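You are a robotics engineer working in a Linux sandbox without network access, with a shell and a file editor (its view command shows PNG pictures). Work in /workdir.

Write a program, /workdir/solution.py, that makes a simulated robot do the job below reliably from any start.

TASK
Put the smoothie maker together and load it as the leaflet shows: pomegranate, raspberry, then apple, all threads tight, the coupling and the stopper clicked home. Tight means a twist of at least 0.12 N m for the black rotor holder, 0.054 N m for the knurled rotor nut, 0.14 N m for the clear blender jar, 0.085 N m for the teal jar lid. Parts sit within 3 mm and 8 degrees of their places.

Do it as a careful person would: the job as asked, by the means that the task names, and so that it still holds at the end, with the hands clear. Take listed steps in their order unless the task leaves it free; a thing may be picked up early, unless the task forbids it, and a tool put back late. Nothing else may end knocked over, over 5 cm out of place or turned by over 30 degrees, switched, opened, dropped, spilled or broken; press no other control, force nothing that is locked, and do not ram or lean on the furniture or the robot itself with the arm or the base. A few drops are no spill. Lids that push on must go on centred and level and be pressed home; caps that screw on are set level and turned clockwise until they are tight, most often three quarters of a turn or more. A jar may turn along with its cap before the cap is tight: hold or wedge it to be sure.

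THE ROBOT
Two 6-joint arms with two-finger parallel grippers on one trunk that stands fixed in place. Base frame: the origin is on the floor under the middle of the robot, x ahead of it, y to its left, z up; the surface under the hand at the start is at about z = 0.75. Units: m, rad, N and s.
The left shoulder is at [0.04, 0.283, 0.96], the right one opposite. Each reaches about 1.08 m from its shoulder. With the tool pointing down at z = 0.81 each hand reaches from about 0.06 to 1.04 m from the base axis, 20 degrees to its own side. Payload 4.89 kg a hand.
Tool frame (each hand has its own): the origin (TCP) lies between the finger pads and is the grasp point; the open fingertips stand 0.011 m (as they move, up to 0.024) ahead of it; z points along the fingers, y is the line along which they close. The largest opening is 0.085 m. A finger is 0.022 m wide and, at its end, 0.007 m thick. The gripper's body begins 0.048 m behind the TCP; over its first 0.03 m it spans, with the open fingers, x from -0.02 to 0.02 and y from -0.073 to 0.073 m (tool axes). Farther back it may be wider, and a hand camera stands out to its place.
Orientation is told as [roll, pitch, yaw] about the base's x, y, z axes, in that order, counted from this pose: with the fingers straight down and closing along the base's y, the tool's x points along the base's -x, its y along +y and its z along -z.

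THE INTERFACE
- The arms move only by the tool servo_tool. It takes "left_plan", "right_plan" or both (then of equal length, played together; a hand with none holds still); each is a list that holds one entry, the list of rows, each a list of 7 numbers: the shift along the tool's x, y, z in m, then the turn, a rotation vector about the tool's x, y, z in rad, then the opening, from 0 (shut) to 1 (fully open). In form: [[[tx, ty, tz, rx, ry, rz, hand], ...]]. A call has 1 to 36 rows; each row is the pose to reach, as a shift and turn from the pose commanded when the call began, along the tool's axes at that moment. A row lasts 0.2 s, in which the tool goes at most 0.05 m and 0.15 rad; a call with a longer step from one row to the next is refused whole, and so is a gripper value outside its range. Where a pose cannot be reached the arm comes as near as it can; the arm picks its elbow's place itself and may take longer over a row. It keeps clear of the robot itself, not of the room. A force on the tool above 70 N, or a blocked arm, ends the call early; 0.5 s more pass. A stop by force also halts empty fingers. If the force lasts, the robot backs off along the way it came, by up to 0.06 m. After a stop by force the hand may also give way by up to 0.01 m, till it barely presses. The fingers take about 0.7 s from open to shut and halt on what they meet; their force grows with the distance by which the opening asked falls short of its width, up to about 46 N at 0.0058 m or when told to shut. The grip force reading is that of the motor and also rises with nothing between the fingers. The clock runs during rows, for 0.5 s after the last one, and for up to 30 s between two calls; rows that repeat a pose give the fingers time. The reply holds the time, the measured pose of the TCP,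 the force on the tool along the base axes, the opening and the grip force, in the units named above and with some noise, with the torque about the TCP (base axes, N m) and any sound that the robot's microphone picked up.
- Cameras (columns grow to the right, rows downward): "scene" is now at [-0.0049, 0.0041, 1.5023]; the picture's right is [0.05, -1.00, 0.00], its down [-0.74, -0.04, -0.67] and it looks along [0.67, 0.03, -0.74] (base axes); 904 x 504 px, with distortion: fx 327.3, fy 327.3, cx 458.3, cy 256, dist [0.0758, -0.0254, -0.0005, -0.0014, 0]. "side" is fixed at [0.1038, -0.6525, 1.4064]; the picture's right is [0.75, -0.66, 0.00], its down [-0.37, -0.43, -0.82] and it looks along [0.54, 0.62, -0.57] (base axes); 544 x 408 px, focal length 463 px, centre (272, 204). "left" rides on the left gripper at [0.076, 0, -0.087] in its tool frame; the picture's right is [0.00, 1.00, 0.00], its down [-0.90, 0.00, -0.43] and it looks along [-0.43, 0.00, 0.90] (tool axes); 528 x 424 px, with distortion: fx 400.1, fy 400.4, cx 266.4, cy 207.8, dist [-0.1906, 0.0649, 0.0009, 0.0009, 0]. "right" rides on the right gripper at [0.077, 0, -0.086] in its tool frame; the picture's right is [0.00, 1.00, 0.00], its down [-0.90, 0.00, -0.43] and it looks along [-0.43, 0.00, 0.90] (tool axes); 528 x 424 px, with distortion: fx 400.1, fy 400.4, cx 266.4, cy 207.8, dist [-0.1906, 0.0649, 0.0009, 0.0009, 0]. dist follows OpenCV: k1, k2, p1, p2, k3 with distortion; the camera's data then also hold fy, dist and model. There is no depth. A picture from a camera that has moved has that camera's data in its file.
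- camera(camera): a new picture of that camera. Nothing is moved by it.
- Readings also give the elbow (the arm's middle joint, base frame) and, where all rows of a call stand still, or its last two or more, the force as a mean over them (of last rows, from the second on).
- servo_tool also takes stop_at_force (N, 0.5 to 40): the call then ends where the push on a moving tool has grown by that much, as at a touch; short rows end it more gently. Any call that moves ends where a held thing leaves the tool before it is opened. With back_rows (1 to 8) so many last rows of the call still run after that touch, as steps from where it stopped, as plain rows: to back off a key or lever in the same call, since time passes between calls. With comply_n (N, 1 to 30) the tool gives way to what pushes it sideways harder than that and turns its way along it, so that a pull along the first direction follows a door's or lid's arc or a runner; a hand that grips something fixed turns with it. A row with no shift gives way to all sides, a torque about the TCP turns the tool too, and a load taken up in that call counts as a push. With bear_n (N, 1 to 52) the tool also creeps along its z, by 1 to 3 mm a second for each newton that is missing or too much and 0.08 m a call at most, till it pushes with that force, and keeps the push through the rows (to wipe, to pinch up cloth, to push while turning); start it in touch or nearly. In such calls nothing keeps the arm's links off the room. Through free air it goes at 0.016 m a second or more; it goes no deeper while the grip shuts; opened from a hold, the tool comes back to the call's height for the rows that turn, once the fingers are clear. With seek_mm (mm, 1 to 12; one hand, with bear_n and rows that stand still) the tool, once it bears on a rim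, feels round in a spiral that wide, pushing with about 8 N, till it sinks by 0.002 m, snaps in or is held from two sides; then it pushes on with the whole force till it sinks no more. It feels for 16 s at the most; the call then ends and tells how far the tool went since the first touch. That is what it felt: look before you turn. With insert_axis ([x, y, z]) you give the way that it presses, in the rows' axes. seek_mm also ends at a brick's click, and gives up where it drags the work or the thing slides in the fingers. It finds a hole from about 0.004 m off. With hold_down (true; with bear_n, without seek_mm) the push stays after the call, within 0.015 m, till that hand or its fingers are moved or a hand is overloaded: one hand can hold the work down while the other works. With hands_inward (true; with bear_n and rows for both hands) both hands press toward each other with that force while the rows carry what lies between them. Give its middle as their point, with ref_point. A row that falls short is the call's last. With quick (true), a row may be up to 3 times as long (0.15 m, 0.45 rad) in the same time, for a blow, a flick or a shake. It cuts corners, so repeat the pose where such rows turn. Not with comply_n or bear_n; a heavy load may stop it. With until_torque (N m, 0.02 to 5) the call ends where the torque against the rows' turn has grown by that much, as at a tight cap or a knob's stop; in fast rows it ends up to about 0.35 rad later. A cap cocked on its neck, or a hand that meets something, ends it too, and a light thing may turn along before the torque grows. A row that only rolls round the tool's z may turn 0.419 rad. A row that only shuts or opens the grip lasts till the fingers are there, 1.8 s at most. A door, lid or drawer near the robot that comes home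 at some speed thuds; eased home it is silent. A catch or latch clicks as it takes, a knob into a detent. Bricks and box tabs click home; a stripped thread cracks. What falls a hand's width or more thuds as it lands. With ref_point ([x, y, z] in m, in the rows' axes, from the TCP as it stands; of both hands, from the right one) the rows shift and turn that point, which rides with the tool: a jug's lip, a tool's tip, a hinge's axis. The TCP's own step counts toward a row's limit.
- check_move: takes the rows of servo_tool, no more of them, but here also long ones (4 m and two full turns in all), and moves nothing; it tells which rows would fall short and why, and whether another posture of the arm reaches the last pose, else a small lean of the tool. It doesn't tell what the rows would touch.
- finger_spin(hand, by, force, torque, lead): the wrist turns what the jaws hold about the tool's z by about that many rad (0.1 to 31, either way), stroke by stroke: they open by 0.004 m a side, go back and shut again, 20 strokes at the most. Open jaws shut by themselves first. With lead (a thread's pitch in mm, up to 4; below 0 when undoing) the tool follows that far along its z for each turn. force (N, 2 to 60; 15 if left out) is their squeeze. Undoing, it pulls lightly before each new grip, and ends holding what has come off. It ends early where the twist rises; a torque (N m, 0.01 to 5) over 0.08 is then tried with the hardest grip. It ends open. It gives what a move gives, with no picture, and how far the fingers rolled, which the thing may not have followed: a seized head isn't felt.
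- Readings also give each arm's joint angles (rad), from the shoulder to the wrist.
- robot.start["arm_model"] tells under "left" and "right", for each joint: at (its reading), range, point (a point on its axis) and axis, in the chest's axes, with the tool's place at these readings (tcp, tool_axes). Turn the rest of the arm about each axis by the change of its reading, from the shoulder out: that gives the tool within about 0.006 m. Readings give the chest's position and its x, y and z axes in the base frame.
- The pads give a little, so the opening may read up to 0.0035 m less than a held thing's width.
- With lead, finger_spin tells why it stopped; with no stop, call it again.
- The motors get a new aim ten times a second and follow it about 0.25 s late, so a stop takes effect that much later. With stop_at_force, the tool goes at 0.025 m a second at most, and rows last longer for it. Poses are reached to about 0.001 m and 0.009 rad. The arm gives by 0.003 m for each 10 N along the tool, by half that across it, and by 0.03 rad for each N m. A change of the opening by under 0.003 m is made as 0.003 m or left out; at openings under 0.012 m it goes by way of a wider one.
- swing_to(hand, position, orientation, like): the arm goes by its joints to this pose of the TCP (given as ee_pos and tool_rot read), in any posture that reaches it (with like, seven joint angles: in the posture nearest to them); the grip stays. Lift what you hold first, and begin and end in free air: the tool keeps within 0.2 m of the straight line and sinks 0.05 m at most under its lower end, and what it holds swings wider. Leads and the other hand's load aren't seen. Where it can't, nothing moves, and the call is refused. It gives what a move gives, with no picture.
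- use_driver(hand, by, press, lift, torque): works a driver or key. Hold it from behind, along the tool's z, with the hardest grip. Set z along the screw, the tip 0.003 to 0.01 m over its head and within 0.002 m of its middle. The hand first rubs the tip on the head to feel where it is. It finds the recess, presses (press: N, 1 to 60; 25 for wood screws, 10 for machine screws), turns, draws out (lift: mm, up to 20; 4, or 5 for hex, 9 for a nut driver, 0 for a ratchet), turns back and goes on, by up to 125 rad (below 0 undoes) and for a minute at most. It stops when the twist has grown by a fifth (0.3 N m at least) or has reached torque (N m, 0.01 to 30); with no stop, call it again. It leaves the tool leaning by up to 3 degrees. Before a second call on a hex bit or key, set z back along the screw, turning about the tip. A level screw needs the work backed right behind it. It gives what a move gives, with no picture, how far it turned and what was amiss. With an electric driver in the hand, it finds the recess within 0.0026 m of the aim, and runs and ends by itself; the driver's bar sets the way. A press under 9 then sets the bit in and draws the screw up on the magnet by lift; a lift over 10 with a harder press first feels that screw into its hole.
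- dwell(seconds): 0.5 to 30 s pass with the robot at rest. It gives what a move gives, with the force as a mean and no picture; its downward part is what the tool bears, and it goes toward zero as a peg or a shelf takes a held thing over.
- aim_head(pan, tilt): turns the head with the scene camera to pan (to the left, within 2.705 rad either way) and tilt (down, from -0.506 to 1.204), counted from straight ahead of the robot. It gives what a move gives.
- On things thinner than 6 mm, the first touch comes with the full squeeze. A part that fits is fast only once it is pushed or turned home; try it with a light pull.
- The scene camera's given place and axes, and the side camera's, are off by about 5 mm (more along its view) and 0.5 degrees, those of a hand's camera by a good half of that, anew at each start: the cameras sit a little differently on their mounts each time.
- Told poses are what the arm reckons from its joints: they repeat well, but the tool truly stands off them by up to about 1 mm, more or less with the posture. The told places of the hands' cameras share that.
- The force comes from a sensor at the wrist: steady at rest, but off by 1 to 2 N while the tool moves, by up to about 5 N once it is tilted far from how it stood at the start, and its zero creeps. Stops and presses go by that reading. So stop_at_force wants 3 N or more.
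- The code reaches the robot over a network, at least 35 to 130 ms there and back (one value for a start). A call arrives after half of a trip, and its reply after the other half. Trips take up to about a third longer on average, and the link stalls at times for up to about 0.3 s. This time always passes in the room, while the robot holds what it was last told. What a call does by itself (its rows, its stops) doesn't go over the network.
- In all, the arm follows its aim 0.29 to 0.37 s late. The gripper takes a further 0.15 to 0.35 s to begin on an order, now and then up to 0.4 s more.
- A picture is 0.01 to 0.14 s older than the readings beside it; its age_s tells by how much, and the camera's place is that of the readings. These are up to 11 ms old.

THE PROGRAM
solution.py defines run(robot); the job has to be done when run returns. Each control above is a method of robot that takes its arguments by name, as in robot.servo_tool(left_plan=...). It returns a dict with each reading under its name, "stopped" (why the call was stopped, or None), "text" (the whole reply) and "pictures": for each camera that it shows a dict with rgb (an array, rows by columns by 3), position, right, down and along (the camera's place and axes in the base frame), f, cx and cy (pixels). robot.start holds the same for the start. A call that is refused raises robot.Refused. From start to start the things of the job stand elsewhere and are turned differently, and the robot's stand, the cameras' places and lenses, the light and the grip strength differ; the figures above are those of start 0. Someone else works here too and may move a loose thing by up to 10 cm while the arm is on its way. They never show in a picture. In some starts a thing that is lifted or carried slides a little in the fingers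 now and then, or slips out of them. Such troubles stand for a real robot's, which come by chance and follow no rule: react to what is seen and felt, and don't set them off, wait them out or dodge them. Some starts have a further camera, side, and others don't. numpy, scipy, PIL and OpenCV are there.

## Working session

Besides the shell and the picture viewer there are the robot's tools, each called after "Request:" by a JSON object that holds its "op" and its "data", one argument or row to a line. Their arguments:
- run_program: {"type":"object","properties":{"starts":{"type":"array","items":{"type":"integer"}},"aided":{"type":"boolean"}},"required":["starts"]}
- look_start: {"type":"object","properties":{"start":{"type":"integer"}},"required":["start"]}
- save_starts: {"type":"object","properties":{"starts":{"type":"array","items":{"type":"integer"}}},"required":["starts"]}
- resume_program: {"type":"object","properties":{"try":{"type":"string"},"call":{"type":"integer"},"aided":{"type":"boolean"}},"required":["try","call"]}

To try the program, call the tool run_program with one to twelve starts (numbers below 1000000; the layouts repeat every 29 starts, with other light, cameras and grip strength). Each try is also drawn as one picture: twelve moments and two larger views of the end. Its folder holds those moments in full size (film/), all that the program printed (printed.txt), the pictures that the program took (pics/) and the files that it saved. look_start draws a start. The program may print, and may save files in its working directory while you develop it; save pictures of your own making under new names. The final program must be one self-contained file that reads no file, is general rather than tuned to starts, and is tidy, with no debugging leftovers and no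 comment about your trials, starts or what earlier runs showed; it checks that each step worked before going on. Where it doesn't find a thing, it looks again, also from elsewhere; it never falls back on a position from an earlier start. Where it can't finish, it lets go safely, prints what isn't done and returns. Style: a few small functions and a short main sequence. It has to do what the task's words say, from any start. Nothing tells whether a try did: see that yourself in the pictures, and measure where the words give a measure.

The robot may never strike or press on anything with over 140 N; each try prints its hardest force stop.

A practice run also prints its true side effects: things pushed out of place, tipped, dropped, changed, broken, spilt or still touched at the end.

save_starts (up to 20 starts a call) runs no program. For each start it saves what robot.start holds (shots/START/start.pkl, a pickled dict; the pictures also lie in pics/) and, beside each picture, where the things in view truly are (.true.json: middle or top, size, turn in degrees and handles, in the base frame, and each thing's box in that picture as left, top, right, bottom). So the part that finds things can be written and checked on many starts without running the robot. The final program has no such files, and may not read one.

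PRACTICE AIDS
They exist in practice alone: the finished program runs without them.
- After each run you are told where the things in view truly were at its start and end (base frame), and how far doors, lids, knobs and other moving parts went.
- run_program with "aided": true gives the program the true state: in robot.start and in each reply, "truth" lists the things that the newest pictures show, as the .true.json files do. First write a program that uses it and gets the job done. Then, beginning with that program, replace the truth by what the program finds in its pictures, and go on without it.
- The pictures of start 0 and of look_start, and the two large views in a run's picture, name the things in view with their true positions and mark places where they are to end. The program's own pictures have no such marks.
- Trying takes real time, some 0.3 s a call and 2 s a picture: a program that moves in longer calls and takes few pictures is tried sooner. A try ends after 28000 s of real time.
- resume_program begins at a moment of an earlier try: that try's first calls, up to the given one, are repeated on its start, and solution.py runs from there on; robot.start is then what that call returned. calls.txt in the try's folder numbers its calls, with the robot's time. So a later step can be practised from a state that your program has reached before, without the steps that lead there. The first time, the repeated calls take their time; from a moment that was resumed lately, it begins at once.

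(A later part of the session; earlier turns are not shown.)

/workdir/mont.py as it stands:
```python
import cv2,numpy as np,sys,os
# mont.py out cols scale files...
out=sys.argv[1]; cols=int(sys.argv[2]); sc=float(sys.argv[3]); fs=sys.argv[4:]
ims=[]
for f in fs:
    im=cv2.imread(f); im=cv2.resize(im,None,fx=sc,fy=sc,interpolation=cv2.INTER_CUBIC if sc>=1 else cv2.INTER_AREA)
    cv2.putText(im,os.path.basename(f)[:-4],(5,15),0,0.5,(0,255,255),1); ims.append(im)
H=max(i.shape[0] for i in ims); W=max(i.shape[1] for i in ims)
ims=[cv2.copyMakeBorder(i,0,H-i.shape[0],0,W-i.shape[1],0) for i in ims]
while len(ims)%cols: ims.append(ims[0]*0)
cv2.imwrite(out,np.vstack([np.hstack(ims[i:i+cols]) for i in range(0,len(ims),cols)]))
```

```bash
cd /workdir; cat dev/job.py dev/tail.py dev/x2.py nn.sh
```

```text
from scene import *
#---
STROKE = (2.6, -2.3)
# The opening of the fingers, the height over the table at which their tips must come to rest, and the push.
PROBES = {"coupling": (0.0, 0.08, 45), "holder": (0.02, 0.104, 5), "ring": (0.054, 0.0955, 10), "nut": (0.0, 0.127, 5),
          "jar": (0.05, 0.2175, 5), "lid": (0.03, 0.232, 5), "stopper": (0.0, 0.243, 35)}
STILL = [np.zeros(6)] * 4


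def survey(scene):
    """Looks over the whole table from above, each hand on its side."""
    views = []
    for hand in scene.hands:
        hand.grip(0.085)
        for x, y in [(0.46, 0.31), *((x, 0.1) for x in (0.46, 0.62, 0.78, 0.92)), *((x, 0.31) for x in (0.92, 0.78, 0.62))]:
            roll, target = hand.roll(*hand.pose()), np.array([x + 0.06 * (x > 0.9), y * hand.sign, TABLE])
            poses = [pose for pose in gazes(np.array([x, y * hand.sign, 1.2]), target) if hand.reaches(*pose)]
            hand.go(*min(poses, key=lambda pose: abs(pose[1][0, 1]) + 0.1 * abs(hand.roll(*pose) - roll)))
            views.append(hand.snap())
        hand.go(*hand.rest)
    if not scene.sightings:
        scene.acquaint(views)
    scene.learn(views)
    note("survey", *[f"{p.name[:4]} {p.score:.2f} {err(p, p.middle)}" for p in scene.parts.values()])  #dev


def tune(scene):
    """Has each hand look at a near part from three sides, which tells how its camera sits."""
    for hand in scene.hands:
        part = min((scene.parts[name] for name in ("coupling", "lid", "stopper", "holder")),
                   key=lambda part: abs(apart(part.middle, hand.shoulder) - 0.6))
        room = use(scene, hand)
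        scene.sightings.append((copy.copy(part), [hand.look(room, part.middle, 0.2, roll) for roll in (2.1, 0.0, -2.1)]))
    calibrate([hand.eye for hand in scene.hands], scene.sightings)
    scene.tuned = True
    note("mounts", *[(hand.eye.mount * 1000).round(1) for hand in scene.hands])  #dev


def use(scene, hand):
    """Sends the other hands to rest, and gives the room in which this one moves."""
    room = scene.room()
    for other in scene.hands:
        if other is not hand and apart(other.pose()[0], other.rest[0]) > 0.02:
            other.travel(room, *other.rest)
    return room


def close_in(scene, part, choose):
    """Brings a hand over the part, and again if it has been moved meanwhile. Gives the plan to take it, if there still is one."""
    plan = choose(part)
    for again in range(4):
        before = part.middle
        scene.locate(part, plan.hand.look(use(scene, plan.hand), before, 0.24, plan.hand.roll(plan.p, plan.R)))
        plan = choose(part)
        if plan is None:
            return None
        room = use(scene, plan.hand)
        plan.hand.grip(plan.width + SLACK)
        plan.hand.travel(room, *way_in(plan.p, plan.R)[-1])
        score, middle, _ = fit(part, [plan.hand.snap()], part.middle, [part.axes])
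        note("hover", part.name, plan.hand.side, "m", plan.margin, "tilt", np.hypot(*plan.R[:2, 2]).round(2), "score %.2f" % score, mm(middle - part.middle), err(part, middle))  #dev
        if score > 0.35 * part.score and apart(middle, part.middle) < 0.006 or again and apart(before, part.middle) < 0.003:
            return plan
    raise Trouble(f"the {part.name} can't be made out")


def grips(hand, part):
    return max(FITS[part.name].width - 0.005, 0.002) < hand.read("gripper_width") < FITS[part.name].width + 0.003


def take(part, plan, lift=0.02):
    """Goes in from over the part, grips it and lifts it."""
    hand = plan.hand
    hand.go(*way_in(plan.p, plan.R)[-1])
    hand.touch(plan.p + plan.R[:, 2] * 0.003 * racked(part), 4 if racked(part) else 6)
    if np.linalg.norm(hand.pose()[0] - plan.p) > 0.0045:
        raise Trouble(f"the fingers met something beside the {part.name}")
    hand.grip(0)
    note("gripped", part.name, hand.read("gripper_width"), mm(hand.pose()[0] - plan.p))  #dev
    if grips(hand, part):
        hand.take_up(part, plan.p)
        hand.go(hand.pose()[0] + UP * lift, step=0.008)
    if not grips(hand, part):
        raise Trouble(f"the {part.name} is not in the grip")


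def let_go(hand, middle):
    """Opens the fingers and draws the hand back from the part, which stays at middle."""
    part, (p, R) = hand.load, hand.pose()
    hand.grip(hand.read("gripper_width") + 0.011)
    hand.load, part.middle, part.axes = None, middle, R @ hand.axes
    part.axes = swing(part.axes[:, 2], unit(part.axes[:, 2] * [1, 1, 0]) if part.lies() else UP) @ part.axes
    hand.go(p - R[:, 2] * HOVER, step=0.02)


def put_down(scene, hand, p, R):
    hand.travel(scene.room(), p + UP * 0.02, R)
    hand.slid()  #dev
    hand.touch(p - UP * 0.012)
    middle = hand.pose()[0] + R @ hand.offset
    note("put", hand.load.name, mm(hand.pose()[0] - p))  #dev
    let_go(hand, np.append(middle[:2], (p + R @ hand.offset)[2]))
    scene.settle()


def make_room(scene, parts):
    """Moves parts to free places until each of these can be taken from straight above."""
    for _ in range(20):
        part = scene.next_errand(parts)
        if part is None:
            return
        plan = close_in(scene, part, scene.errand)
        if plan:
            scene.shifted.add(part.name)
            take(part, plan)
            put_down(scene, plan.hand, *plan.put)
    raise Trouble("the parts can't be laid out")


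def fetch(scene, part):
    """Gives the hand that has taken the part from straight above."""
    for _ in range(4):
        make_room(scene, [part])
        plan = close_in(scene, part, scene.fitting)
        if plan:
            take(part, plan)
            return plan.hand
    raise Trouble(f"the {part.name} can't be taken")


def draw_nearer(scene):
    """Draws the base a little toward the robot if no hand could stand upright over the whole machine."""
    base = scene.base
    hand = min(scene.hands, key=lambda hand: apart(hand.shoulder, base.middle))
    if apart(hand.shoulder, base.middle) > REACH and scene.todo == ORDER:
        plan = close_in(scene, base, lambda part: options(part, [hand], scene.room(part), [0.0])[0])
        way = unit((hand.shoulder - base.middle) * [1, 1, 0]) * np.clip(apart(hand.shoulder, base.middle) - REACH + 0.008, 0, 0.035)
        take(base, plan, 0.005)
        hand.touch(hand.pose()[0] + way, 8)
        hand.touch(hand.pose()[0] - UP * 0.008)
        let_go(hand, np.append(hand.pose()[0][:2], TABLE + base.height / 2))
        note("drawn", mm(way), base.middle)  #dev


def aim(scene, hand, part):
    """Looks past the held part at its place, and gives the pose that holds it there with its foot on the table's level."""
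    mark, R = scene.mark(), hand.attitude([hand.posture(scene.base.middle, DOWN)[0][0], 0, 0, STROKE[0]])
    hang = hand.offset[2] + part.height / 2
    height = max(mark.middle[2] + mark.height / 2 + 0.11, TABLE + FITS[part.name].rim + hang + 0.025)
    hand.travel(scene.room(), np.append(mark.middle[:2] - R[:2, 0] * (EYE[0] - max(mark.radius, 0.027)), height), R)
    scene.locate(mark, hand.snap())
    return hand.holding(np.append(scene.base.middle[:2], TABLE + part.height / 2), R @ hand.axes)


def set_on(scene, hand, part):
    """Lowers the part into its place, feeling for the way in where it meets a rim. Gives the torque of the free hand."""
    rim, rest = FITS[part.name].rim, FITS[part.name].rest
    p, R = aim(scene, hand, part)
    hand.travel(scene.room(), p + UP * (rim + 0.02), R)
    hand.go(p + UP * (rim + 0.018), R)
    if hand.slid():
        raise Trouble(f"the {part.name} has slid in the fingers")
    hand.rows(STILL)
    free = hand.read("wrist_torque")[2]
    if not hand.touch(p + UP * (rest - 0.007)):
        raise Trouble(f"the place of the {part.name} is not felt")
    note("set", part.name, hand.side, "foot %.4f" % (hand.pose()[0] - p)[2], mm(hand.pose()[0] - p)[:2], hand.read("ft_force"), free)  #dev
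    if (hand.pose()[0] - p)[2] > min(rim - 0.004, rest + 0.002) and part.name != "ring":
        hand.rows(STILL, bear_n=25 if part.name == "coupling" else 8, seek_mm=5)
        note("seek", "foot %.4f" % (hand.pose()[0] - p)[2], mm(hand.pose()[0] - p)[:2], str(hand.reading["stopped"])[:70])  #dev
    if (hand.pose()[0] - p)[2] > rest + 0.003:
        raise Trouble(f"the {part.name} doesn't go in")
    return free


def twist(hand, angle, step, **options):
    """Turns the held part clockwise about its own axis while pressing on it."""
    rows = [[0, 0, 0, 0, 0, step * (k + 1)] for k in range(min(round(angle / step), 36))]
    stopped = hand.rows(rows, bear_n=6, ref_point=[float(x) for x in hand.offset], **options)
    if stopped and "torque grew" not in stopped:
        raise Trouble(f"the {hand.load.name} can't be turned: {stopped}")


def tighten(hand, goal, free):
    """Turns on in small steps as long as the thread resists; tells whether it has got tight."""
    twists = []
    while len(twists) < 2 or np.mean(twists[-3:]) > 0.4 * goal and hand.roll(*hand.pose()) > STROKE[1] - 0.55:
        twist(hand, 0.025, 0.025)
        twists.append(hand.read("wrist_torque")[2] - free)
        if sum(twists[-5:]) > 5 * goal or twists[-1] > 1.7 * goal:
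            note("  tight", np.array(twists), hand.roll(*hand.pose()).round(2), hand.pose()[0][2], hand.read("ft_force"))  #dev
            return True
    note("  loose", np.array(twists), hand.roll(*hand.pose()).round(2), hand.pose()[0][2], hand.read("ft_force"))  #dev
    return False


def regrip(hand):
    """Lets go, turns the hand back to the start of a stroke and grips again."""
    p, R = hand.pose()
    back = STROKE[0] - hand.roll(p, R)
    hand.grip(hand.read("gripper_width") + 0.011)
    hand.rows([[0, 0, 0, 0, 0, -back * k / 14] for k in range(1, 15)])
    hand.go(p + R @ (hand.offset * [1, 1, 0]), turn(UP * back) @ swing(R[:, 2], -UP) @ R)
    hand.offset[:2] = 0
    hand.grip(0)


def screw(hand, part, free):
    """Screws the part on, stroke by stroke, until it is tight."""
    goal, turned = FITS[part.name].twist, 0
    while turned < (55 if part.name == "nut" else 20):
        if hand.roll(*hand.pose()) < STROKE[1] + 0.3:
            regrip(hand)
        roll = hand.roll(*hand.pose())
        twist(hand, roll - STROKE[1], 0.07, until_torque=max(0.5 * goal, 0.05))
        if tighten(hand, goal, free):
            return
        turned += max(roll - hand.roll(*hand.pose()), 0.2)
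    raise Trouble(f"the {part.name} doesn't get tight")


def gather(hand, part):
    """Turns the hand by a quarter and shuts it on the ring and the holder's flange, which brings the three in line."""
    p, R = hand.pose()
    hand.grip(0.074)
    hand.go(np.append(part.middle[:2], p[2]), turn(-UP * np.pi / 2) @ swing(R[:, 2], -UP) @ R)
    hand.touch(np.append(part.middle[:2], TABLE + 0.084 + fingertips(0.059)), 6)
    hand.grip(0)
    note("gather", hand.read("gripper_width"), mm(hand.pose()[0] - part.middle), hand.read("ft_force"))  #dev
    part.middle[:2] = hand.pose()[0][:2]
    hand.grip(0.068)
    hand.go(np.append(part.middle[:2], p[2]), step=0.02)


def probe(hand, part):
    """Presses on the part with the fingertips, and checks by their height that it is home."""
    opening, top, push = PROBES[part.name]
    hand.grip(opening)
    p = np.append(part.middle[:2], TABLE + top + fingertips(opening))
    hand.go(p + UP * 0.022)
    hand.touch(p - UP * 0.004)
    first = hand.pose()[0][2] - p[2]  #dev
    hand.rows(STILL * 3, bear_n=push)
    proud = hand.pose()[0][2] - p[2]
    note("probe", part.name, "%.4f %.4f" % (first, proud), hand.read("ft_force"), extra(hand))  #dev
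    hand.go(p + UP * 0.035, step=0.02)
    if abs(proud) > 0.0022:
        raise Trouble(f"the {part.name} is not home")


def check(scene, hand, part):
    """Sees from above that the part lies in its place."""
    view = hand.look(scene.room(), part.middle, 0.2 + TABLE + FITS[part.name].rim - part.middle[2], hand.roll(*hand.pose()))
    score, middle, _ = fit(part, [view], part.middle, part.rests(False)[0])
    note("check", part.name, "%.2f" % score, mm(middle - part.middle), err(part, part.middle), tilt(part))  #dev
    if score < 0.15 or apart(middle, part.middle) > 0.006:
        raise Trouble(f"the {part.name} is not seen in its place")


def mount(scene, part):
    hand = fetch(scene, part)
    free = set_on(scene, hand, part)
    if FITS[part.name].twist:
        screw(hand, part, free)
    p, R = hand.pose()
    scene.base.middle[:2] = (p + R @ hand.offset)[:2]
    let_go(hand, scene.seat(part))
    if part.name == "ring":
        gather(hand, part)
        gather(hand, part)
    if part.name in PROBES:
        probe(hand, part)
    else:
        check(scene, hand, part)
    scene.todo.remove(part.name)
    done(scene, part)  #dev


def withdraw(scene, hand):
    """Puts down what the hand still holds, and takes the hand up and out of the way."""
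    part, (p, R) = hand.load, hand.pose()
    if part and grips(hand, part):
        hand.line(p + UP * 0.03, step=0.008, stop_at_force=8)
        p, R = hand.pose()
        carried = part.moved(p + R @ hand.offset, R @ hand.axes)
        for p, R, _ in itertools.islice(placings(carried, Plan(hand, p, R, FITS[part.name].width), scene.room(), scene.spots(carried)), 1):
            put_down(scene, hand, p, R)
    else:
        hand.load = None
        hand.grip(hand.opening or hand.read("gripper_width") + 0.011)
        hand.line(p - R[:, 2] * HOVER * (p[2] < 1.04), step=0.02)
    hand.go(*hand.raised(*hand.pose(), hand.rest[0][2]))
    hand.go(*hand.rest)


def work(scene):
    if not restore(scene):  #dev
      work0(scene)  #dev
    while scene.todo:
        mount(scene, scene.loose()[0])
    use(scene, None)


def work0(scene):
    for hand in scene.hands:
        withdraw(scene, hand)
    survey(scene)
    if not scene.tuned:
        tune(scene)
    draw_nearer(scene)
    make_room(scene, scene.loose())
    done(scene, None)  #dev


def run(robot):
    robot = Log(robot)  #dev
    scene = Scene([Hand(robot, side) for side in ("left", "right")])
    troubles = collections.Counter()
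    while scene.todo and troubles[len(scene.todo)] < TRIES:
        try:
            work(scene)
        except (Trouble, robot.Refused) as trouble:
            print("Trouble:", trouble)
            troubles[len(scene.todo)] += 1
            dump(scene, trouble)  #dev
            if "not home" in str(trouble) or "its place" in str(trouble) or "tight" in str(trouble): break  #dev
    print("Not done: " + ", ".join(scene.todo) if scene.todo else "The smoothie maker is put together and loaded.")


TRIES = 2


# ---- development only ----
KEY={'base':'motor base','ring':'sealing ring','rotor':'steel rotor','pomegranate':'pomegranate puck','raspberry':'raspberry puck','apple':'apple puck','coupling':'coupling','holder':'holder','nut':'rotor nut','jar':'blender jar','lid':'jar lid','stopper':'stopper','plate':'white plate','board':'drying board'}
class G: truth={}; notes=None; n=0; t=0; pic=0
def note(*a):
    G.notes.write(f'[{G.n} t{G.t:.0f} p{G.pic}] '+' '.join(str(x.round(4).tolist()).replace(' ','') if isinstance(x,np.ndarray) else ('%.3f'%x if isinstance(x,float) else str(x)) for x in a)+'\n')
def mm(v): return (np.asarray(v)*1000).round(1)
def true(part): return np.array(G.truth[part.name]['centre']) if part.name in G.truth else np.full(3,np.nan)
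def tilt(part): return G.truth.get(part.name,{}).get('tilt')
def err(part,middle): return 'e'+str(mm(middle-true(part)).tolist()).replace(' ','') if part.name in G.truth else ''
def said(rep): return [l[:170] for l in rep['text'].split('\n') if not l.startswith(('left','right','chest','head','t:'))] or ''
def extra(hand): return said(hand.reading)
def done(scene,part): note('DONE',part and part.name); save(scene)
def held(hand,tag):
    p,R=hand.pose(); note(tag,hand.load.name,'true',mm(R.T@(true(hand.load)-p)-hand.offset),'tilt',tilt(hand.load),'w',hand.read('gripper_width'))
STATE=None
def restore(scene):
    import pickle,zlib,base64
    if not STATE or scene.tuned: return False
    scene.tuned=scene.sightings=True
    d=pickle.loads(zlib.decompress(base64.b64decode(STATE))); G.n,G.pic,G.truth=d['n'],0,d['truth']
    for h,e,o in zip(scene.hands,d['eyes'],d['openings']): (h.eye.mount,h.eye.wood),h.opening=e,o
    for n,(s,m,a) in d['parts'].items(): scene.parts[n].score,scene.parts[n].middle,scene.parts[n].axes=s,m,a
    scene.top,scene.clutter,scene.todo,scene.shifted=d['top'],d['clutter'],d['todo'],d['shifted']
    for h in scene.hands: h.reading=h.robot.dwell(seconds=0.5)
    return True
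class Log:
    def __init__(s,r): s._r=r; s.start=r.start; s.Refused=r.Refused; s.f=open('log.txt','w',buffering=1); G.notes=open('notes.txt','w',buffering=1); G.truth={}; G.n=0; G.pic=0
    def __getattr__(s,name):
        fn=getattr(s._r,name)
        def call(**kw):
            rep=fn(**kw); G.n+=1; G.pic+=name=='camera'
            for t in rep.get('truth') or []:
                for k,n in KEY.items():
                    if n in t['name']: G.truth[k]=t
            hs=[h for h in ('left','right') if h+'_plan' in kw or kw.get('hand')==h]
            o=' '.join(f'{k}={v}' for k,v in kw.items() if not k.endswith('_plan') and k!='ref_point')
            ln=f'{G.n} {name[:6]} {o} '
            if 't' in rep:
                G.t=rep['t']; ln+=f"t{rep['t']} "
                for h in hs:
                    if h+'_plan' in kw: ln+=f"n{len(kw[h+'_plan'][0])} g{kw[h+'_plan'][0][-1][6]*85:.0f} "
                    ln+=f"{h[0].upper()} {rep[h+'_ee_pos']} {rep[h+'_tool_rot']} F{rep[h+'_ft_force']} T{rep[h+'_wrist_torque']} w{rep[h+'_gripper_width']} ".replace(', ',',')
                ln+=str(said(rep))
                if 'heard' in rep['text'] or (rep['stopped'] and 'asked' not in rep['stopped']): note('>>',said(rep))
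            s.f.write(ln+'\n'); return rep
        return call
def dump(scene,trouble):
    import traceback
    note('TROUBLE',trouble,[f.name for f in traceback.extract_tb(trouble.__traceback__)][1:]); save(scene)
def save(scene):
    import pickle
    pickle.dump(dict(n=G.n,openings=[h.opening for h in scene.hands],parts={n:(p.score,p.middle,p.axes) for n,p in scene.parts.items()},top=scene.top,clutter=scene.clutter,todo=scene.todo,shifted=scene.shifted,truth=G.truth,eyes=[(h.eye.mount,h.eye.wood) for h in scene.hands],readings=[{k:v for k,v in h.reading.items() if k!='pictures'} for h in scene.hands]),open(f'scene{G.n}.pkl','wb'))

def tell(hand,tag):
    hand.snap(); t=G.truth['ring']; print(tag,mm(np.array(t['centre'])-G.truth['base']['centre']+UP*(0.788-0.8565)),'tilt',t['tilt'],'w',hand.read('gripper_width'),'base',G.truth['base']['centre'][:2],'F',hand.read('ft_force'))
def hook(hand,p,R,tell):
    far=unit(R@hand.offset*[1,1,0]); pivot=p+R@hand.offset+far*0.0255+UP*(0.0995-0.0025)
    def tipped(a,shift):
        Q=turn(np.cross(UP,far)*a); return pivot+Q@(p+UP*0.0995-pivot)+shift,Q@R
    hand.go(*tipped(0.2,far*0.004+UP*0.022)); hand.go(*tipped(0.2,far*0.004),step=0.005); tell(hand,' down')
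    f=hand.touch(tipped(0.2,-far*0.004)[0]); shift=(hand.pose()[0]-tipped(0.2,0)[0])*[1,1,0]; tell(hand,f' pulled {f} {mm(shift)}')
    hand.follow([tipped(a,shift) for a in np.arange(0.18,0.07,-0.02)]); tell(hand,' level')
    f=hand.touch(hand.pose()[0]-UP*0.006); tell(hand,f' touch {f}')
def run(robot):
    robot=Log(robot); scene=Scene([Hand(robot,s) for s in ('left','right')]); restore(scene)
    hand=scene.hands[0]; hand.opening=0; part=hand.load=scene.parts['ring']; q,R=hand.pose(); R=swing(R[:,2],-UP)@R
    hand.snap(); hand.offset=np.array([0,np.copysign(0.0264,(true(part)-q)@R[:,1]),0.0231]); c=np.append(true(scene.base)[:2],TABLE+0.0025); p=c-R@hand.offset; print(mm(q-p),mm(R.T@(true(part)-q)))
    for ex,ey in EXP:
        e=R[:,0]*ex/1000+R[:,1]*ey/1000; print('err',ex,ey); hand.line(hand.pose()[0]+UP*0.02,step=0.005); hand.snap(); p=np.append(true(scene.base)[:2],TABLE+0.0025)-R@hand.offset
        hook(hand,p+e,R,tell)
    hand.grip(0.017); hand.load=None; tell(hand,'open'); hand.line(hand.pose()[0]+UP*0.04,step=0.01); tell(hand,'up')
EXP=[(0,0),(2,0),(-2,2),(-2,-2)]
#!/bin/bash
# nn.sh run start pattern
grep -E "${3:-.}" runs/$1_start$2/notes.txt | grep -v -E "${4:-tighten}" | cut -c1-${5:-175}
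```

View /workdir/start0/pics/000_side.png

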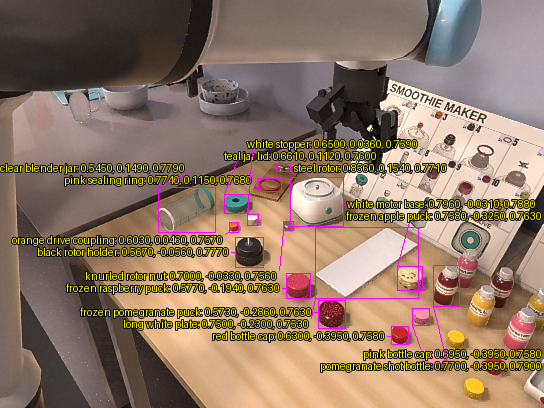

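```bash
cd /workdir; ls runs | tail -30; for s in 9 0 7 3; do echo == $s; ./nn.sh 045 $s "ring|gather|TROUBLE" "survey|again" 150; done; nproc; cat pic.py
```

```text
037_start3
037_start7
038_start0
039_start0
039_start10
040_start0
040_start10
041_start0
041_start10
042_start0
042_start10
043_start0
043_start3
043_start7
044_start0
044_start10
044_start3
044_start7
045_start0
045_start1
045_start10
045_start12
045_start3
045_start6
045_start7
045_start9
046_start3
047_start3
048_start3
049_start3
== 9
[70 t183 p23] locate ring was 0.47 near 0.60 far 0.60 e[-1.0,0.2,0.5] moved [0.0,0.3,0.0]
[74 t190 p24] hover ring left m 4 tilt 0.500 score 0.66 [-0.3,-0.3,0.0] e[-1.3,-0.1,0.5]
[77 t197 p24] gripped ring 0.0042 [1.4,0.7,1.4]
[83 t203 p26] held 1.0 ring true [0.8,-2.1,-2.0] tilt 4 w 0.0042
[84 t206 p26] put ring [0.2,0.0,-4.3]
[193 t414 p45] TROUBLE the right hand was stopped: stopped in row 3 (right hand): the held thing left the tool; the commanded pose is now the measured
[338 t700 p76] locate ring was 0.47 near 0.56 far 0.56 e[-0.2,0.8,0.5] moved [-0.3,-1.5,0.0]
[342 t705 p77] hover ring left m 4 tilt 0.000 score 0.58 [-0.3,0.0,0.0] e[-0.5,0.8,0.5]
[345 t712 p77] gripped ring 0.0061 [0.1,0.2,0.4]
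[355 t723 p80] held 0.0 ring true [0.7,-0.2,-0.4] tilt 0 w 0.0061
[357 t727 p80] set ring left foot 0.1022 [0.6,-0.2] [0.0,-1.1,1.4] -0.010
[363 t744 p80] gather 0.0589 [-0.1,0.3,10.5] [0.2,-1.2,1.0]
[369 t760 p80] gather 0.0589 [-0.1,0.0,10.7] [1.6,0.7,1.0]
[375 t770 p80] probe ring -0.0004 -0.0006 [-2.1,1.0,9.6] 
[376 t772 p80] DONE ring
[394 t800 p84] locate ring was 0.47 near 0.31 far 0.31 e[-0.3,-0.5,0.0] moved [-0.6,-0.0,0.0]
[394 t800 p84] trace ring 0.96 [0.0,0.4,0.0] e[-0.3,-0.1,0.0]
[423 t844 p90] locate ring was 0.47 near 0.28 far 0.28 e[-0.2,-0.2,0.0] moved [0.0,-0.6,0.0]
[423 t844 p90] trace ring 0.86 [0.0,-0.0,0.0] e[-0.2,-0.2,0.0]
[541 t1135 p95] locate ring was 0.47 near 0.28 far 0.27 e[-0.4,0.3,0.0] moved [-0.9,-0.0,0.0]
[541 t1135 p95] trace ring 0.73 [0.8,-0.4,0.0] e[0.4,-0.1,0.0]
[609 t1282 p103] TROUBLE the pomegranate has slid in the fingers ['work', 'mount', 'set_on']
== 0
[71 t183 p23] locate ring was 0.46 near 0.61 far 0.61 e[0.8,0.2,0.5] moved [0.0,0.6,0.0]
[75 t188 p24] hover ring left m 4 tilt 0.500 score 0.57 [-0.3,0.0,0.0] e[0.5,0.2,0.5]
[78 t195 p24] gripped ring 0.0036 [0.6,-0.0,1.9]
[84 t204 p26] held 2.2 ring true [4.1,-1.6,-4.3] tilt 13 w 0.0036
[85 t207 p26] put ring [0.4,-0.4,-3.4]
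[210 t433 p45] locate ring was 0.46 near 0.51 far 0.51 e[-0.6,0.6,0.5] moved [0.9,-0.9,0.0]
[214 t439 p46] hover ring right m 4 tilt 0.000 score 0.49 [0.0,-0.9,0.0] e[-0.6,-0.3,0.5]
[217 t445 p46] gripped ring 0.006 [0.6,0.4,-0.5]
[227 t457 p49] held 0.0 ring true [0.4,0.5,0.4] tilt 0 w 0.006
[229 t461 p49] set ring right foot 0.1035 [0.3,0.5] [0.5,0.5,1.8] 0.000
[235 t477 p49] gather 0.0593 [1.6,0.0,10.5] [3.5,0.5,1.4]
[241 t492 p49] gather 0.0588 [0.1,-0.3,10.3] [1.0,0.5,0.4]
[247 t503 p49] probe ring 0.0108 -0.0003 [-1.5,0.4,9.6] 
[248 t504 p49] DONE ring
[265 t531 p53] locate ring was 0.46 near 0.49 far 0.49 e[-2.2,0.7,-9.0] moved [-1.2,-1.2,0.0]
[265 t531 p53] trace ring 0.83 [0.8,0.4,0.0] e[-1.4,1.1,-9.0]
[295 t585 p59] locate ring was 0.46 near 0.49 far 0.48 e[-2.5,1.1,-8.0] moved [-2.4,3.6,0.0]
[295 t585 p59] trace ring 0.80 [0.4,-0.0,0.0] e[-2.1,1.1,-8.0]
[411 t874 p64] locate ring was 0.46 near 0.45 far 0.45 e[-1.7,0.2,-8.0] moved [-2.1,-0.9,0.0]
[411 t874 p64] trace ring 0.62 [1.6,-0.4,0.0] e[-0.1,-0.2,-8.0]
[618 t1279 p92] TROUBLE the left hand finds no way ['work', 'mount', 'set_on', 'travel']
[685 t1405 p113] TROUBLE the left hand finds no way ['work', 'mount', 'set_on', 'travel']
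== 7
[92 t215 p27] locate ring was 0.42 near 0.53 far 0.53 e[0.2,0.7,0.5] moved [-1.5,0.0,0.0]
[96 t222 p28] hover ring left m 4 tilt 0.500 score 0.55 [0.3,0.9,0.0] e[0.5,1.6,0.5]
[99 t229 p28] gripped ring 0.0035 [0.8,-0.1,1.9]
[105 t235 p30] held 1.4 ring true [-3.4,-1.6,-2.8] tilt 8 w 0.0035
[106 t238 p30] put ring [-0.1,0.1,-4.1]
[260 t531 p53] locate ring was 0.42 near 0.55 far 0.55 e[0.5,1.5,0.5] moved [0.6,3.3,0.0]
[264 t536 p54] hover ring left m 4 tilt 0.000 score 0.55 [0.3,-0.3,0.0] e[0.8,1.2,0.5]
[267 t543 p54] gripped ring 0.006 [0.1,0.1,-0.4]
[277 t553 p57] held 0.0 ring true [-0.4,0.3,-0.6] tilt 1 w 0.006
[279 t557 p57] set ring left foot 0.1035 [0.1,0.2] [0.3,0.8,1.2] 0.050
[285 t572 p57] gather 0.0587 [-0.2,-0.4,10.9] [1.0,-2.3,2.2]
[291 t588 p57] gather 0.0587 [0.2,-0.5,9.7] [1.1,-2.6,0.0]
[297 t599 p57] probe ring 0.0002 -0.0002 [-2.5,1.6,10.3] 
[298 t600 p57] DONE ring
[315 t625 p61] locate ring was 0.42 near 0.27 far 0.27 e[0.6,1.3,0.0] moved [-0.3,0.3,0.0]
[315 t625 p61] trace ring 0.98 [0.4,-0.4,0.0] e[1.0,0.9,0.0]
[350 t683 p67] locate ring was 0.42 near 0.27 far 0.27 e[0.2,-0.6,0.0] moved [0.9,-1.8,0.0]
[350 t683 p67] trace ring 0.85 [0.4,-0.4,0.0] e[0.6,-1.0,0.0]
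[465 t962 p72] locate ring was 0.42 near 0.26 far 0.26 e[0.7,-0.1,0.0] moved [0.3,-0.3,0.0]
[465 t962 p72] trace ring 0.73 [0.8,-0.4,0.0] e[1.5,-0.5,0.0]
[671 t1341 p101] TROUBLE the stopper is not home ['work', 'mount', 'probe']
== 3
[70 t184 p23] locate ring was 0.47 near 0.60 far 0.60 e[-1.5,0.3,0.5] moved [0.0,-0.3,0.0]
[74 t190 p24] hover ring left m 4 tilt 0.500 score 0.64 [-0.9,-1.2,0.0] e[-2.4,-0.9,0.5]
[77 t198 p24] gripped ring 0.0036 [0.8,0.4,0.5]
[83 t204 p26] held 0.0 ring true [-4.1,-2.6,-5.3] tilt 14 w 0.0036
[84 t208 p26] put ring [-0.4,-0.3,-5.2]
[219 t457 p47] locate ring was 0.47 near 0.55 far 0.55 e[-1.0,-0.1,0.5] moved [1.5,0.0,0.0]
[223 t462 p48] hover ring left m 4 tilt 0.000 score 0.55 [-0.6,-0.3,0.0] e[-1.6,-0.4,0.5]
[226 t469 p48] gripped ring 0.0061 [-0.2,0.2,0.1]
[236 t483 p51] held 0.0 ring true [-0.5,0.4,-0.2] tilt 1 w 0.0061
[238 t487 p51] set ring left foot 0.1021 [-0.2,0.2] [0.6,-0.6,1.2] 0.010
[244 t503 p51] gather 0.0583 [-0.3,-0.5,9.5] [0.7,-0.5,-0.1]
[250 t518 p51] gather 0.0583 [0.8,0.4,11.0] [3.5,0.9,2.1]
[256 t529 p51] probe ring 0.0050 0.0002 [1.2,1.1,10.1] 
[257 t530 p51] TROUBLE the left hand was stopped: stopped in row 2 (left hand): the held thing left the tool; the commanded pose is now the measured o
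[319 t640 p71] TROUBLE no way to take the ring ['work', 'work0', 'make_room', 'next_errand']
2
import sys,glob,os,subprocess
# pic.py cols scale run:p,p,p ...
fs=[]
for a in sys.argv[3:]:
    r,ps=a.split(':'); d=glob.glob(f'runs/{r.split("_")[0]}_start{r.split("_")[1]}')[0]
    L=[f for f in sorted(glob.glob(d+'/pics/*.png'),key=lambda f:int(os.path.basename(f).split('_')[0])) if not os.path.basename(f).startswith('000')]
    fs+=[L[int(p)-1] for p in ps.split(',')]
subprocess.run(['python3','mont.py','v/a.png',sys.argv[1],sys.argv[2]]+fs)
```

```bash
cd /workdir; for d in runs/0[0-3]*; do if grep -qi ring $d/printed.txt 2>/dev/null; then echo "== $d $(wc -l < $d/printed.txt)"; fi; done | head -50; ls runs/049_start3; cat runs/049_start3/printed.txt | cut -c1-170
```

```text
== runs/003_start0 116
== runs/004_start0 15
== runs/009_start0 15
== runs/010_start0 24
== runs/011_start0 40
== runs/012_start0 16
== runs/013_start0 23
== runs/014_start0 23
== runs/015_start0 9
== runs/028_start0 2
== runs/029_start0 2
== runs/029_start3 2
== runs/029_start7 2
== runs/030_start0 9
== runs/031_start0 4
== runs/033_start0 6
== runs/033_start10 6
== runs/034_start0 36
== runs/035_start0 9
== runs/035_start10 9
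== runs/035_start13 9
== runs/036_start0 2
== runs/036_start3 2
== runs/036_start7 2
== runs/037_start0 2
== runs/037_start3 2
== runs/037_start7 2
== runs/038_start0 7
== runs/039_start0 2
== runs/039_start10 6
calls.txt
film
film.png
log.txt
notes.txt
pics
printed.txt
solution.py
[ -0.8  -0.9 122.2] [ -0.  -26.2  22.8]
err 0 0
 down [4.  3.  0.5] tilt 11 w 0.0061 base [0.767, -0.001] F [ 0.7 -0.7  0.3]
 pulled True [-0.3 -0.1 -0. ] [0.  0.  0.5] tilt 11 w 0.0061 base [0.767, -0.001] F [ 1.9  0.  -0.4]
 level [ 0.   0.  -1.5] tilt 4 w 0.0061 base [0.767, -0.001] F [2.6 1.4 0.2]
 touch True [ 0.   0.  -3.5] tilt 4 w 0.0061 base [0.767, -0.001] F [0.7 0.1 1. ]
err 2 0
 down [ 5.   1.  -0.5] tilt 11 w 0.0061 base [0.767, -0.001] F [ 1.1 -0.4 -0.1]
 pulled True [-1.   1.1  0. ] [1.  0.  1.5] tilt 11 w 0.0061 base [0.767, -0.001] F [ 1.7  0.  -0.5]
 level [ 1.  -1.  -0.5] tilt 2 w 0.0061 base [0.767, -0.001] F [1.9 2.  4. ]
 touch True [-23.  -25.   -7.5] tilt 24 w 0.0 base [0.767, -0.001] F [ 0.  -0.7 -0.6]
err -2 2
 down [-20.  -22.  -15.5] tilt 52 w 0.0 base [0.767, -0.001] F [ 0.7 -0.5  1.9]
 pulled False [-3.4 -2.8 -0. ] [-20.  -22.  -15.5] tilt 52 w 0.0 base [0.767, -0.001] F [ 1.  -0.4  0. ]
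 level [-20.  -22.  -15.5] tilt 52 w 0.0 base [0.767, -0.001] F [ 0.9 -0.2  0.1]
 touch False [-22.  -28.   -6.5] tilt 18 w 0.0 base [0.767, -0.001] F [ 0.8 -0.5  0.2]
err -2 -2
 down [-19.  -23.  -15.5] tilt 49 w 0.0 base [0.767, -0.001] F [0.6 0.9 4.5]
 pulled True [1.2 0.1 0. ] [-21.  -27.  -12.5] tilt 38 w 0.0 base [0.767, -0.001] F [ 0.9 -0.8  0.4]
 level [-25.  -31.    0.5] tilt 0 w 0.0 base [0.767, -0.001] F [3.4 1.3 7. ]
 touch True [-25.  -32.    0.5] tilt 0 w 0.0 base [0.767, -0.001] F [ 0.9 -0.4  1.6]
open [-25.  -32.    0.5] tilt 0 w 0.0169 base [0.767, -0.001] F [-2.1 -2.1  2.4]
up [-22.  -30.  -17.5] tilt 47 w 0.0169 base [0.767, -0.001] F [ 0.3 -0.1 -0.2]
```

```bash
cd /workdir; ls runs | tr '\n' ' '; echo; cat dev/x1.py; cat runs/048_start3/printed.txt | cut -c1-150 | head -40
```

```text
003_start0 004_start0 005_start0 006_start0 007_start0 008_start0 009_start0 010_start0 011_start0 012_start0 013_start0 014_start0 015_start0 016_start0 017_start0 018_start0 019_start0 020_start0 021_start0 022_start0 023_start0 024_start0 025_start0 026_start11 026_start14 026_start19 026_start21 026_start23 026_start26 026_start28 026_start3 026_start4 026_start5 026_start7 026_start8 027_start29 027_start30 027_start31 027_start32 027_start33 027_start34 027_start35 027_start36 027_start37 027_start38 027_start39 027_start40 028_start0 029_start0 029_start3 029_start7 030_start0 031_start0 032_start0 033_start0 033_start10 034_start0 035_start0 035_start10 035_start13 036_start0 036_start3 036_start7 037_start0 037_start3 037_start7 038_start0 039_start0 039_start10 040_start0 040_start10 041_start0 041_start10 042_start0 042_start10 043_start0 043_start3 043_start7 044_start0 044_start10 044_start3 044_start7 045_start0 045_start1 045_start10 045_start12 045_start3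 045_start6 045_start7 045_start9 046_start3 047_start3 048_start3 049_start3 

def run(robot):
    robot=Log(robot); K=kit(); part=K['ring']; board=K['board']; rotor=K['rotor']
    for t in robot.start['truth']:
        for k,n in KEY.items():
            if n in t['name']: G.truth[k]=t
    c=true(part); h=Hand(robot,'left' if c[1]>0 else 'right'); rng=np.random.default_rng(int(c[0]*1000))
    def to(p,R): h.line(np.array(p),R,step=0.02); h.line(np.array(p),R,step=0.01)
    def boss():
        b=G.truth['board']; y=np.radians(b['yaw']+90); return np.array(b['centre'])*[1,1,0]+turn(UP*y)@rel+UP*0.768
    def att(yaw): return min((upright(yaw+k*np.pi) for k in (0,1)),key=lambda R:abs(h.roll(c,R)))
    to([*c[:2],0.92],upright(0)); h.snap(); c=true(part)
    b=G.truth['board']; rel=turn(-UP*np.radians(b['yaw']+90))@((c-b['centre'])*[1,1,0])
    for k,(rho,pitch,w0,w) in enumerate(EXP):
        az=np.pi+rng.uniform(-0.7,0.7); d=np.array([np.cos(az),np.sin(az),0]); R0=att(az+np.pi/2); R=turn(np.cross(UP,d)*rho)@turn(d*pitch)@R0
        e=np.append(rng.normal(0,0.001,2),0); b0=boss(); r0=true(rotor)
        Q=np.append(c[:2],0.770-w0/2*np.sin(rho))+d*(0.0261 if pitch else 0.0247)+e; p=Q-R[:,2]*0.0241+R[:,0]*np.sign(R[2,0])*0.010*(pitch>0)
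        h.grip(w0); to(p+UP*0.04,R); to(p+UP*0.012,R); f=h.touch(p-UP*0.003,3); dz=h.pose()[0][2]-p[2]
        h.grip(w); w1=h.read('gripper_width'); dz1=h.pose()[0][2]-p[2]; F=h.read('ft_force')[2]; h.snap(); ti=tilt(part)
        st=h.line(p+UP*0.025,step=0.005); to(p+UP*0.04,R); h.snap(); t=true(part)
        print(rho,pitch,w0,w,'e',(e@d*1000).round(1),f,mm(dz),mm(dz1),'F',F,'w',w1,'tilt',ti,'|',h.read('gripper_width'),'stop' if st else '','in hand',mm(R.T@(t-h.pose()[0])),tilt(part),'board',mm(boss()-b0)[:2],flush=True)
        if t[2]>0.785:
            off=t-h.pose()[0]; to(boss()-off+UP*0.02,R); h.touch(boss()-off+UP*0.002,3)
        h.grip(0.016); to(h.pose()[0]+UP*0.06,R); h.snap(); t=true(part)
        if t[2]>0.7692 or tilt(part)>2:
            print('   fix',mm(t-boss()),tilt(part)); d=unit((t-boss())*[1,1,0]); R=att(np.arctan2(d[1],d[0])+np.pi/2); h.grip(0.02); q=t+d*0.0264
            to([*q[:2],0.815],R); h.touch(np.array([*q[:2],t[2]+0.018]),3); h.line(h.pose()[0]+UP*0.0007); h.grip(0); to([*q[:2],0.83],R); h.snap()
            off=true(part)-h.pose()[0]
            if true(part)[2]>0.79: to(boss()-off+UP*0.012,R); h.touch(boss()-off+UP*0.001,3)
            h.grip(0.014); to([*c[:2],0.86],R); h.snap()
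        c=true(part)
        if apart(c,boss())>0.006 or c[2]>0.7695 or tilt(part)>2: print('reset failed',mm(c-boss()),tilt(part)); break
EXP=[(0.44,0.25,0.016,0),(0.35,0.4,0.016,0),(0.44,0,0.016,0),(0.44,0.25,0.016,0.006)]*3
2.6 14
1.7 13
3.5 15
2.6 19
```

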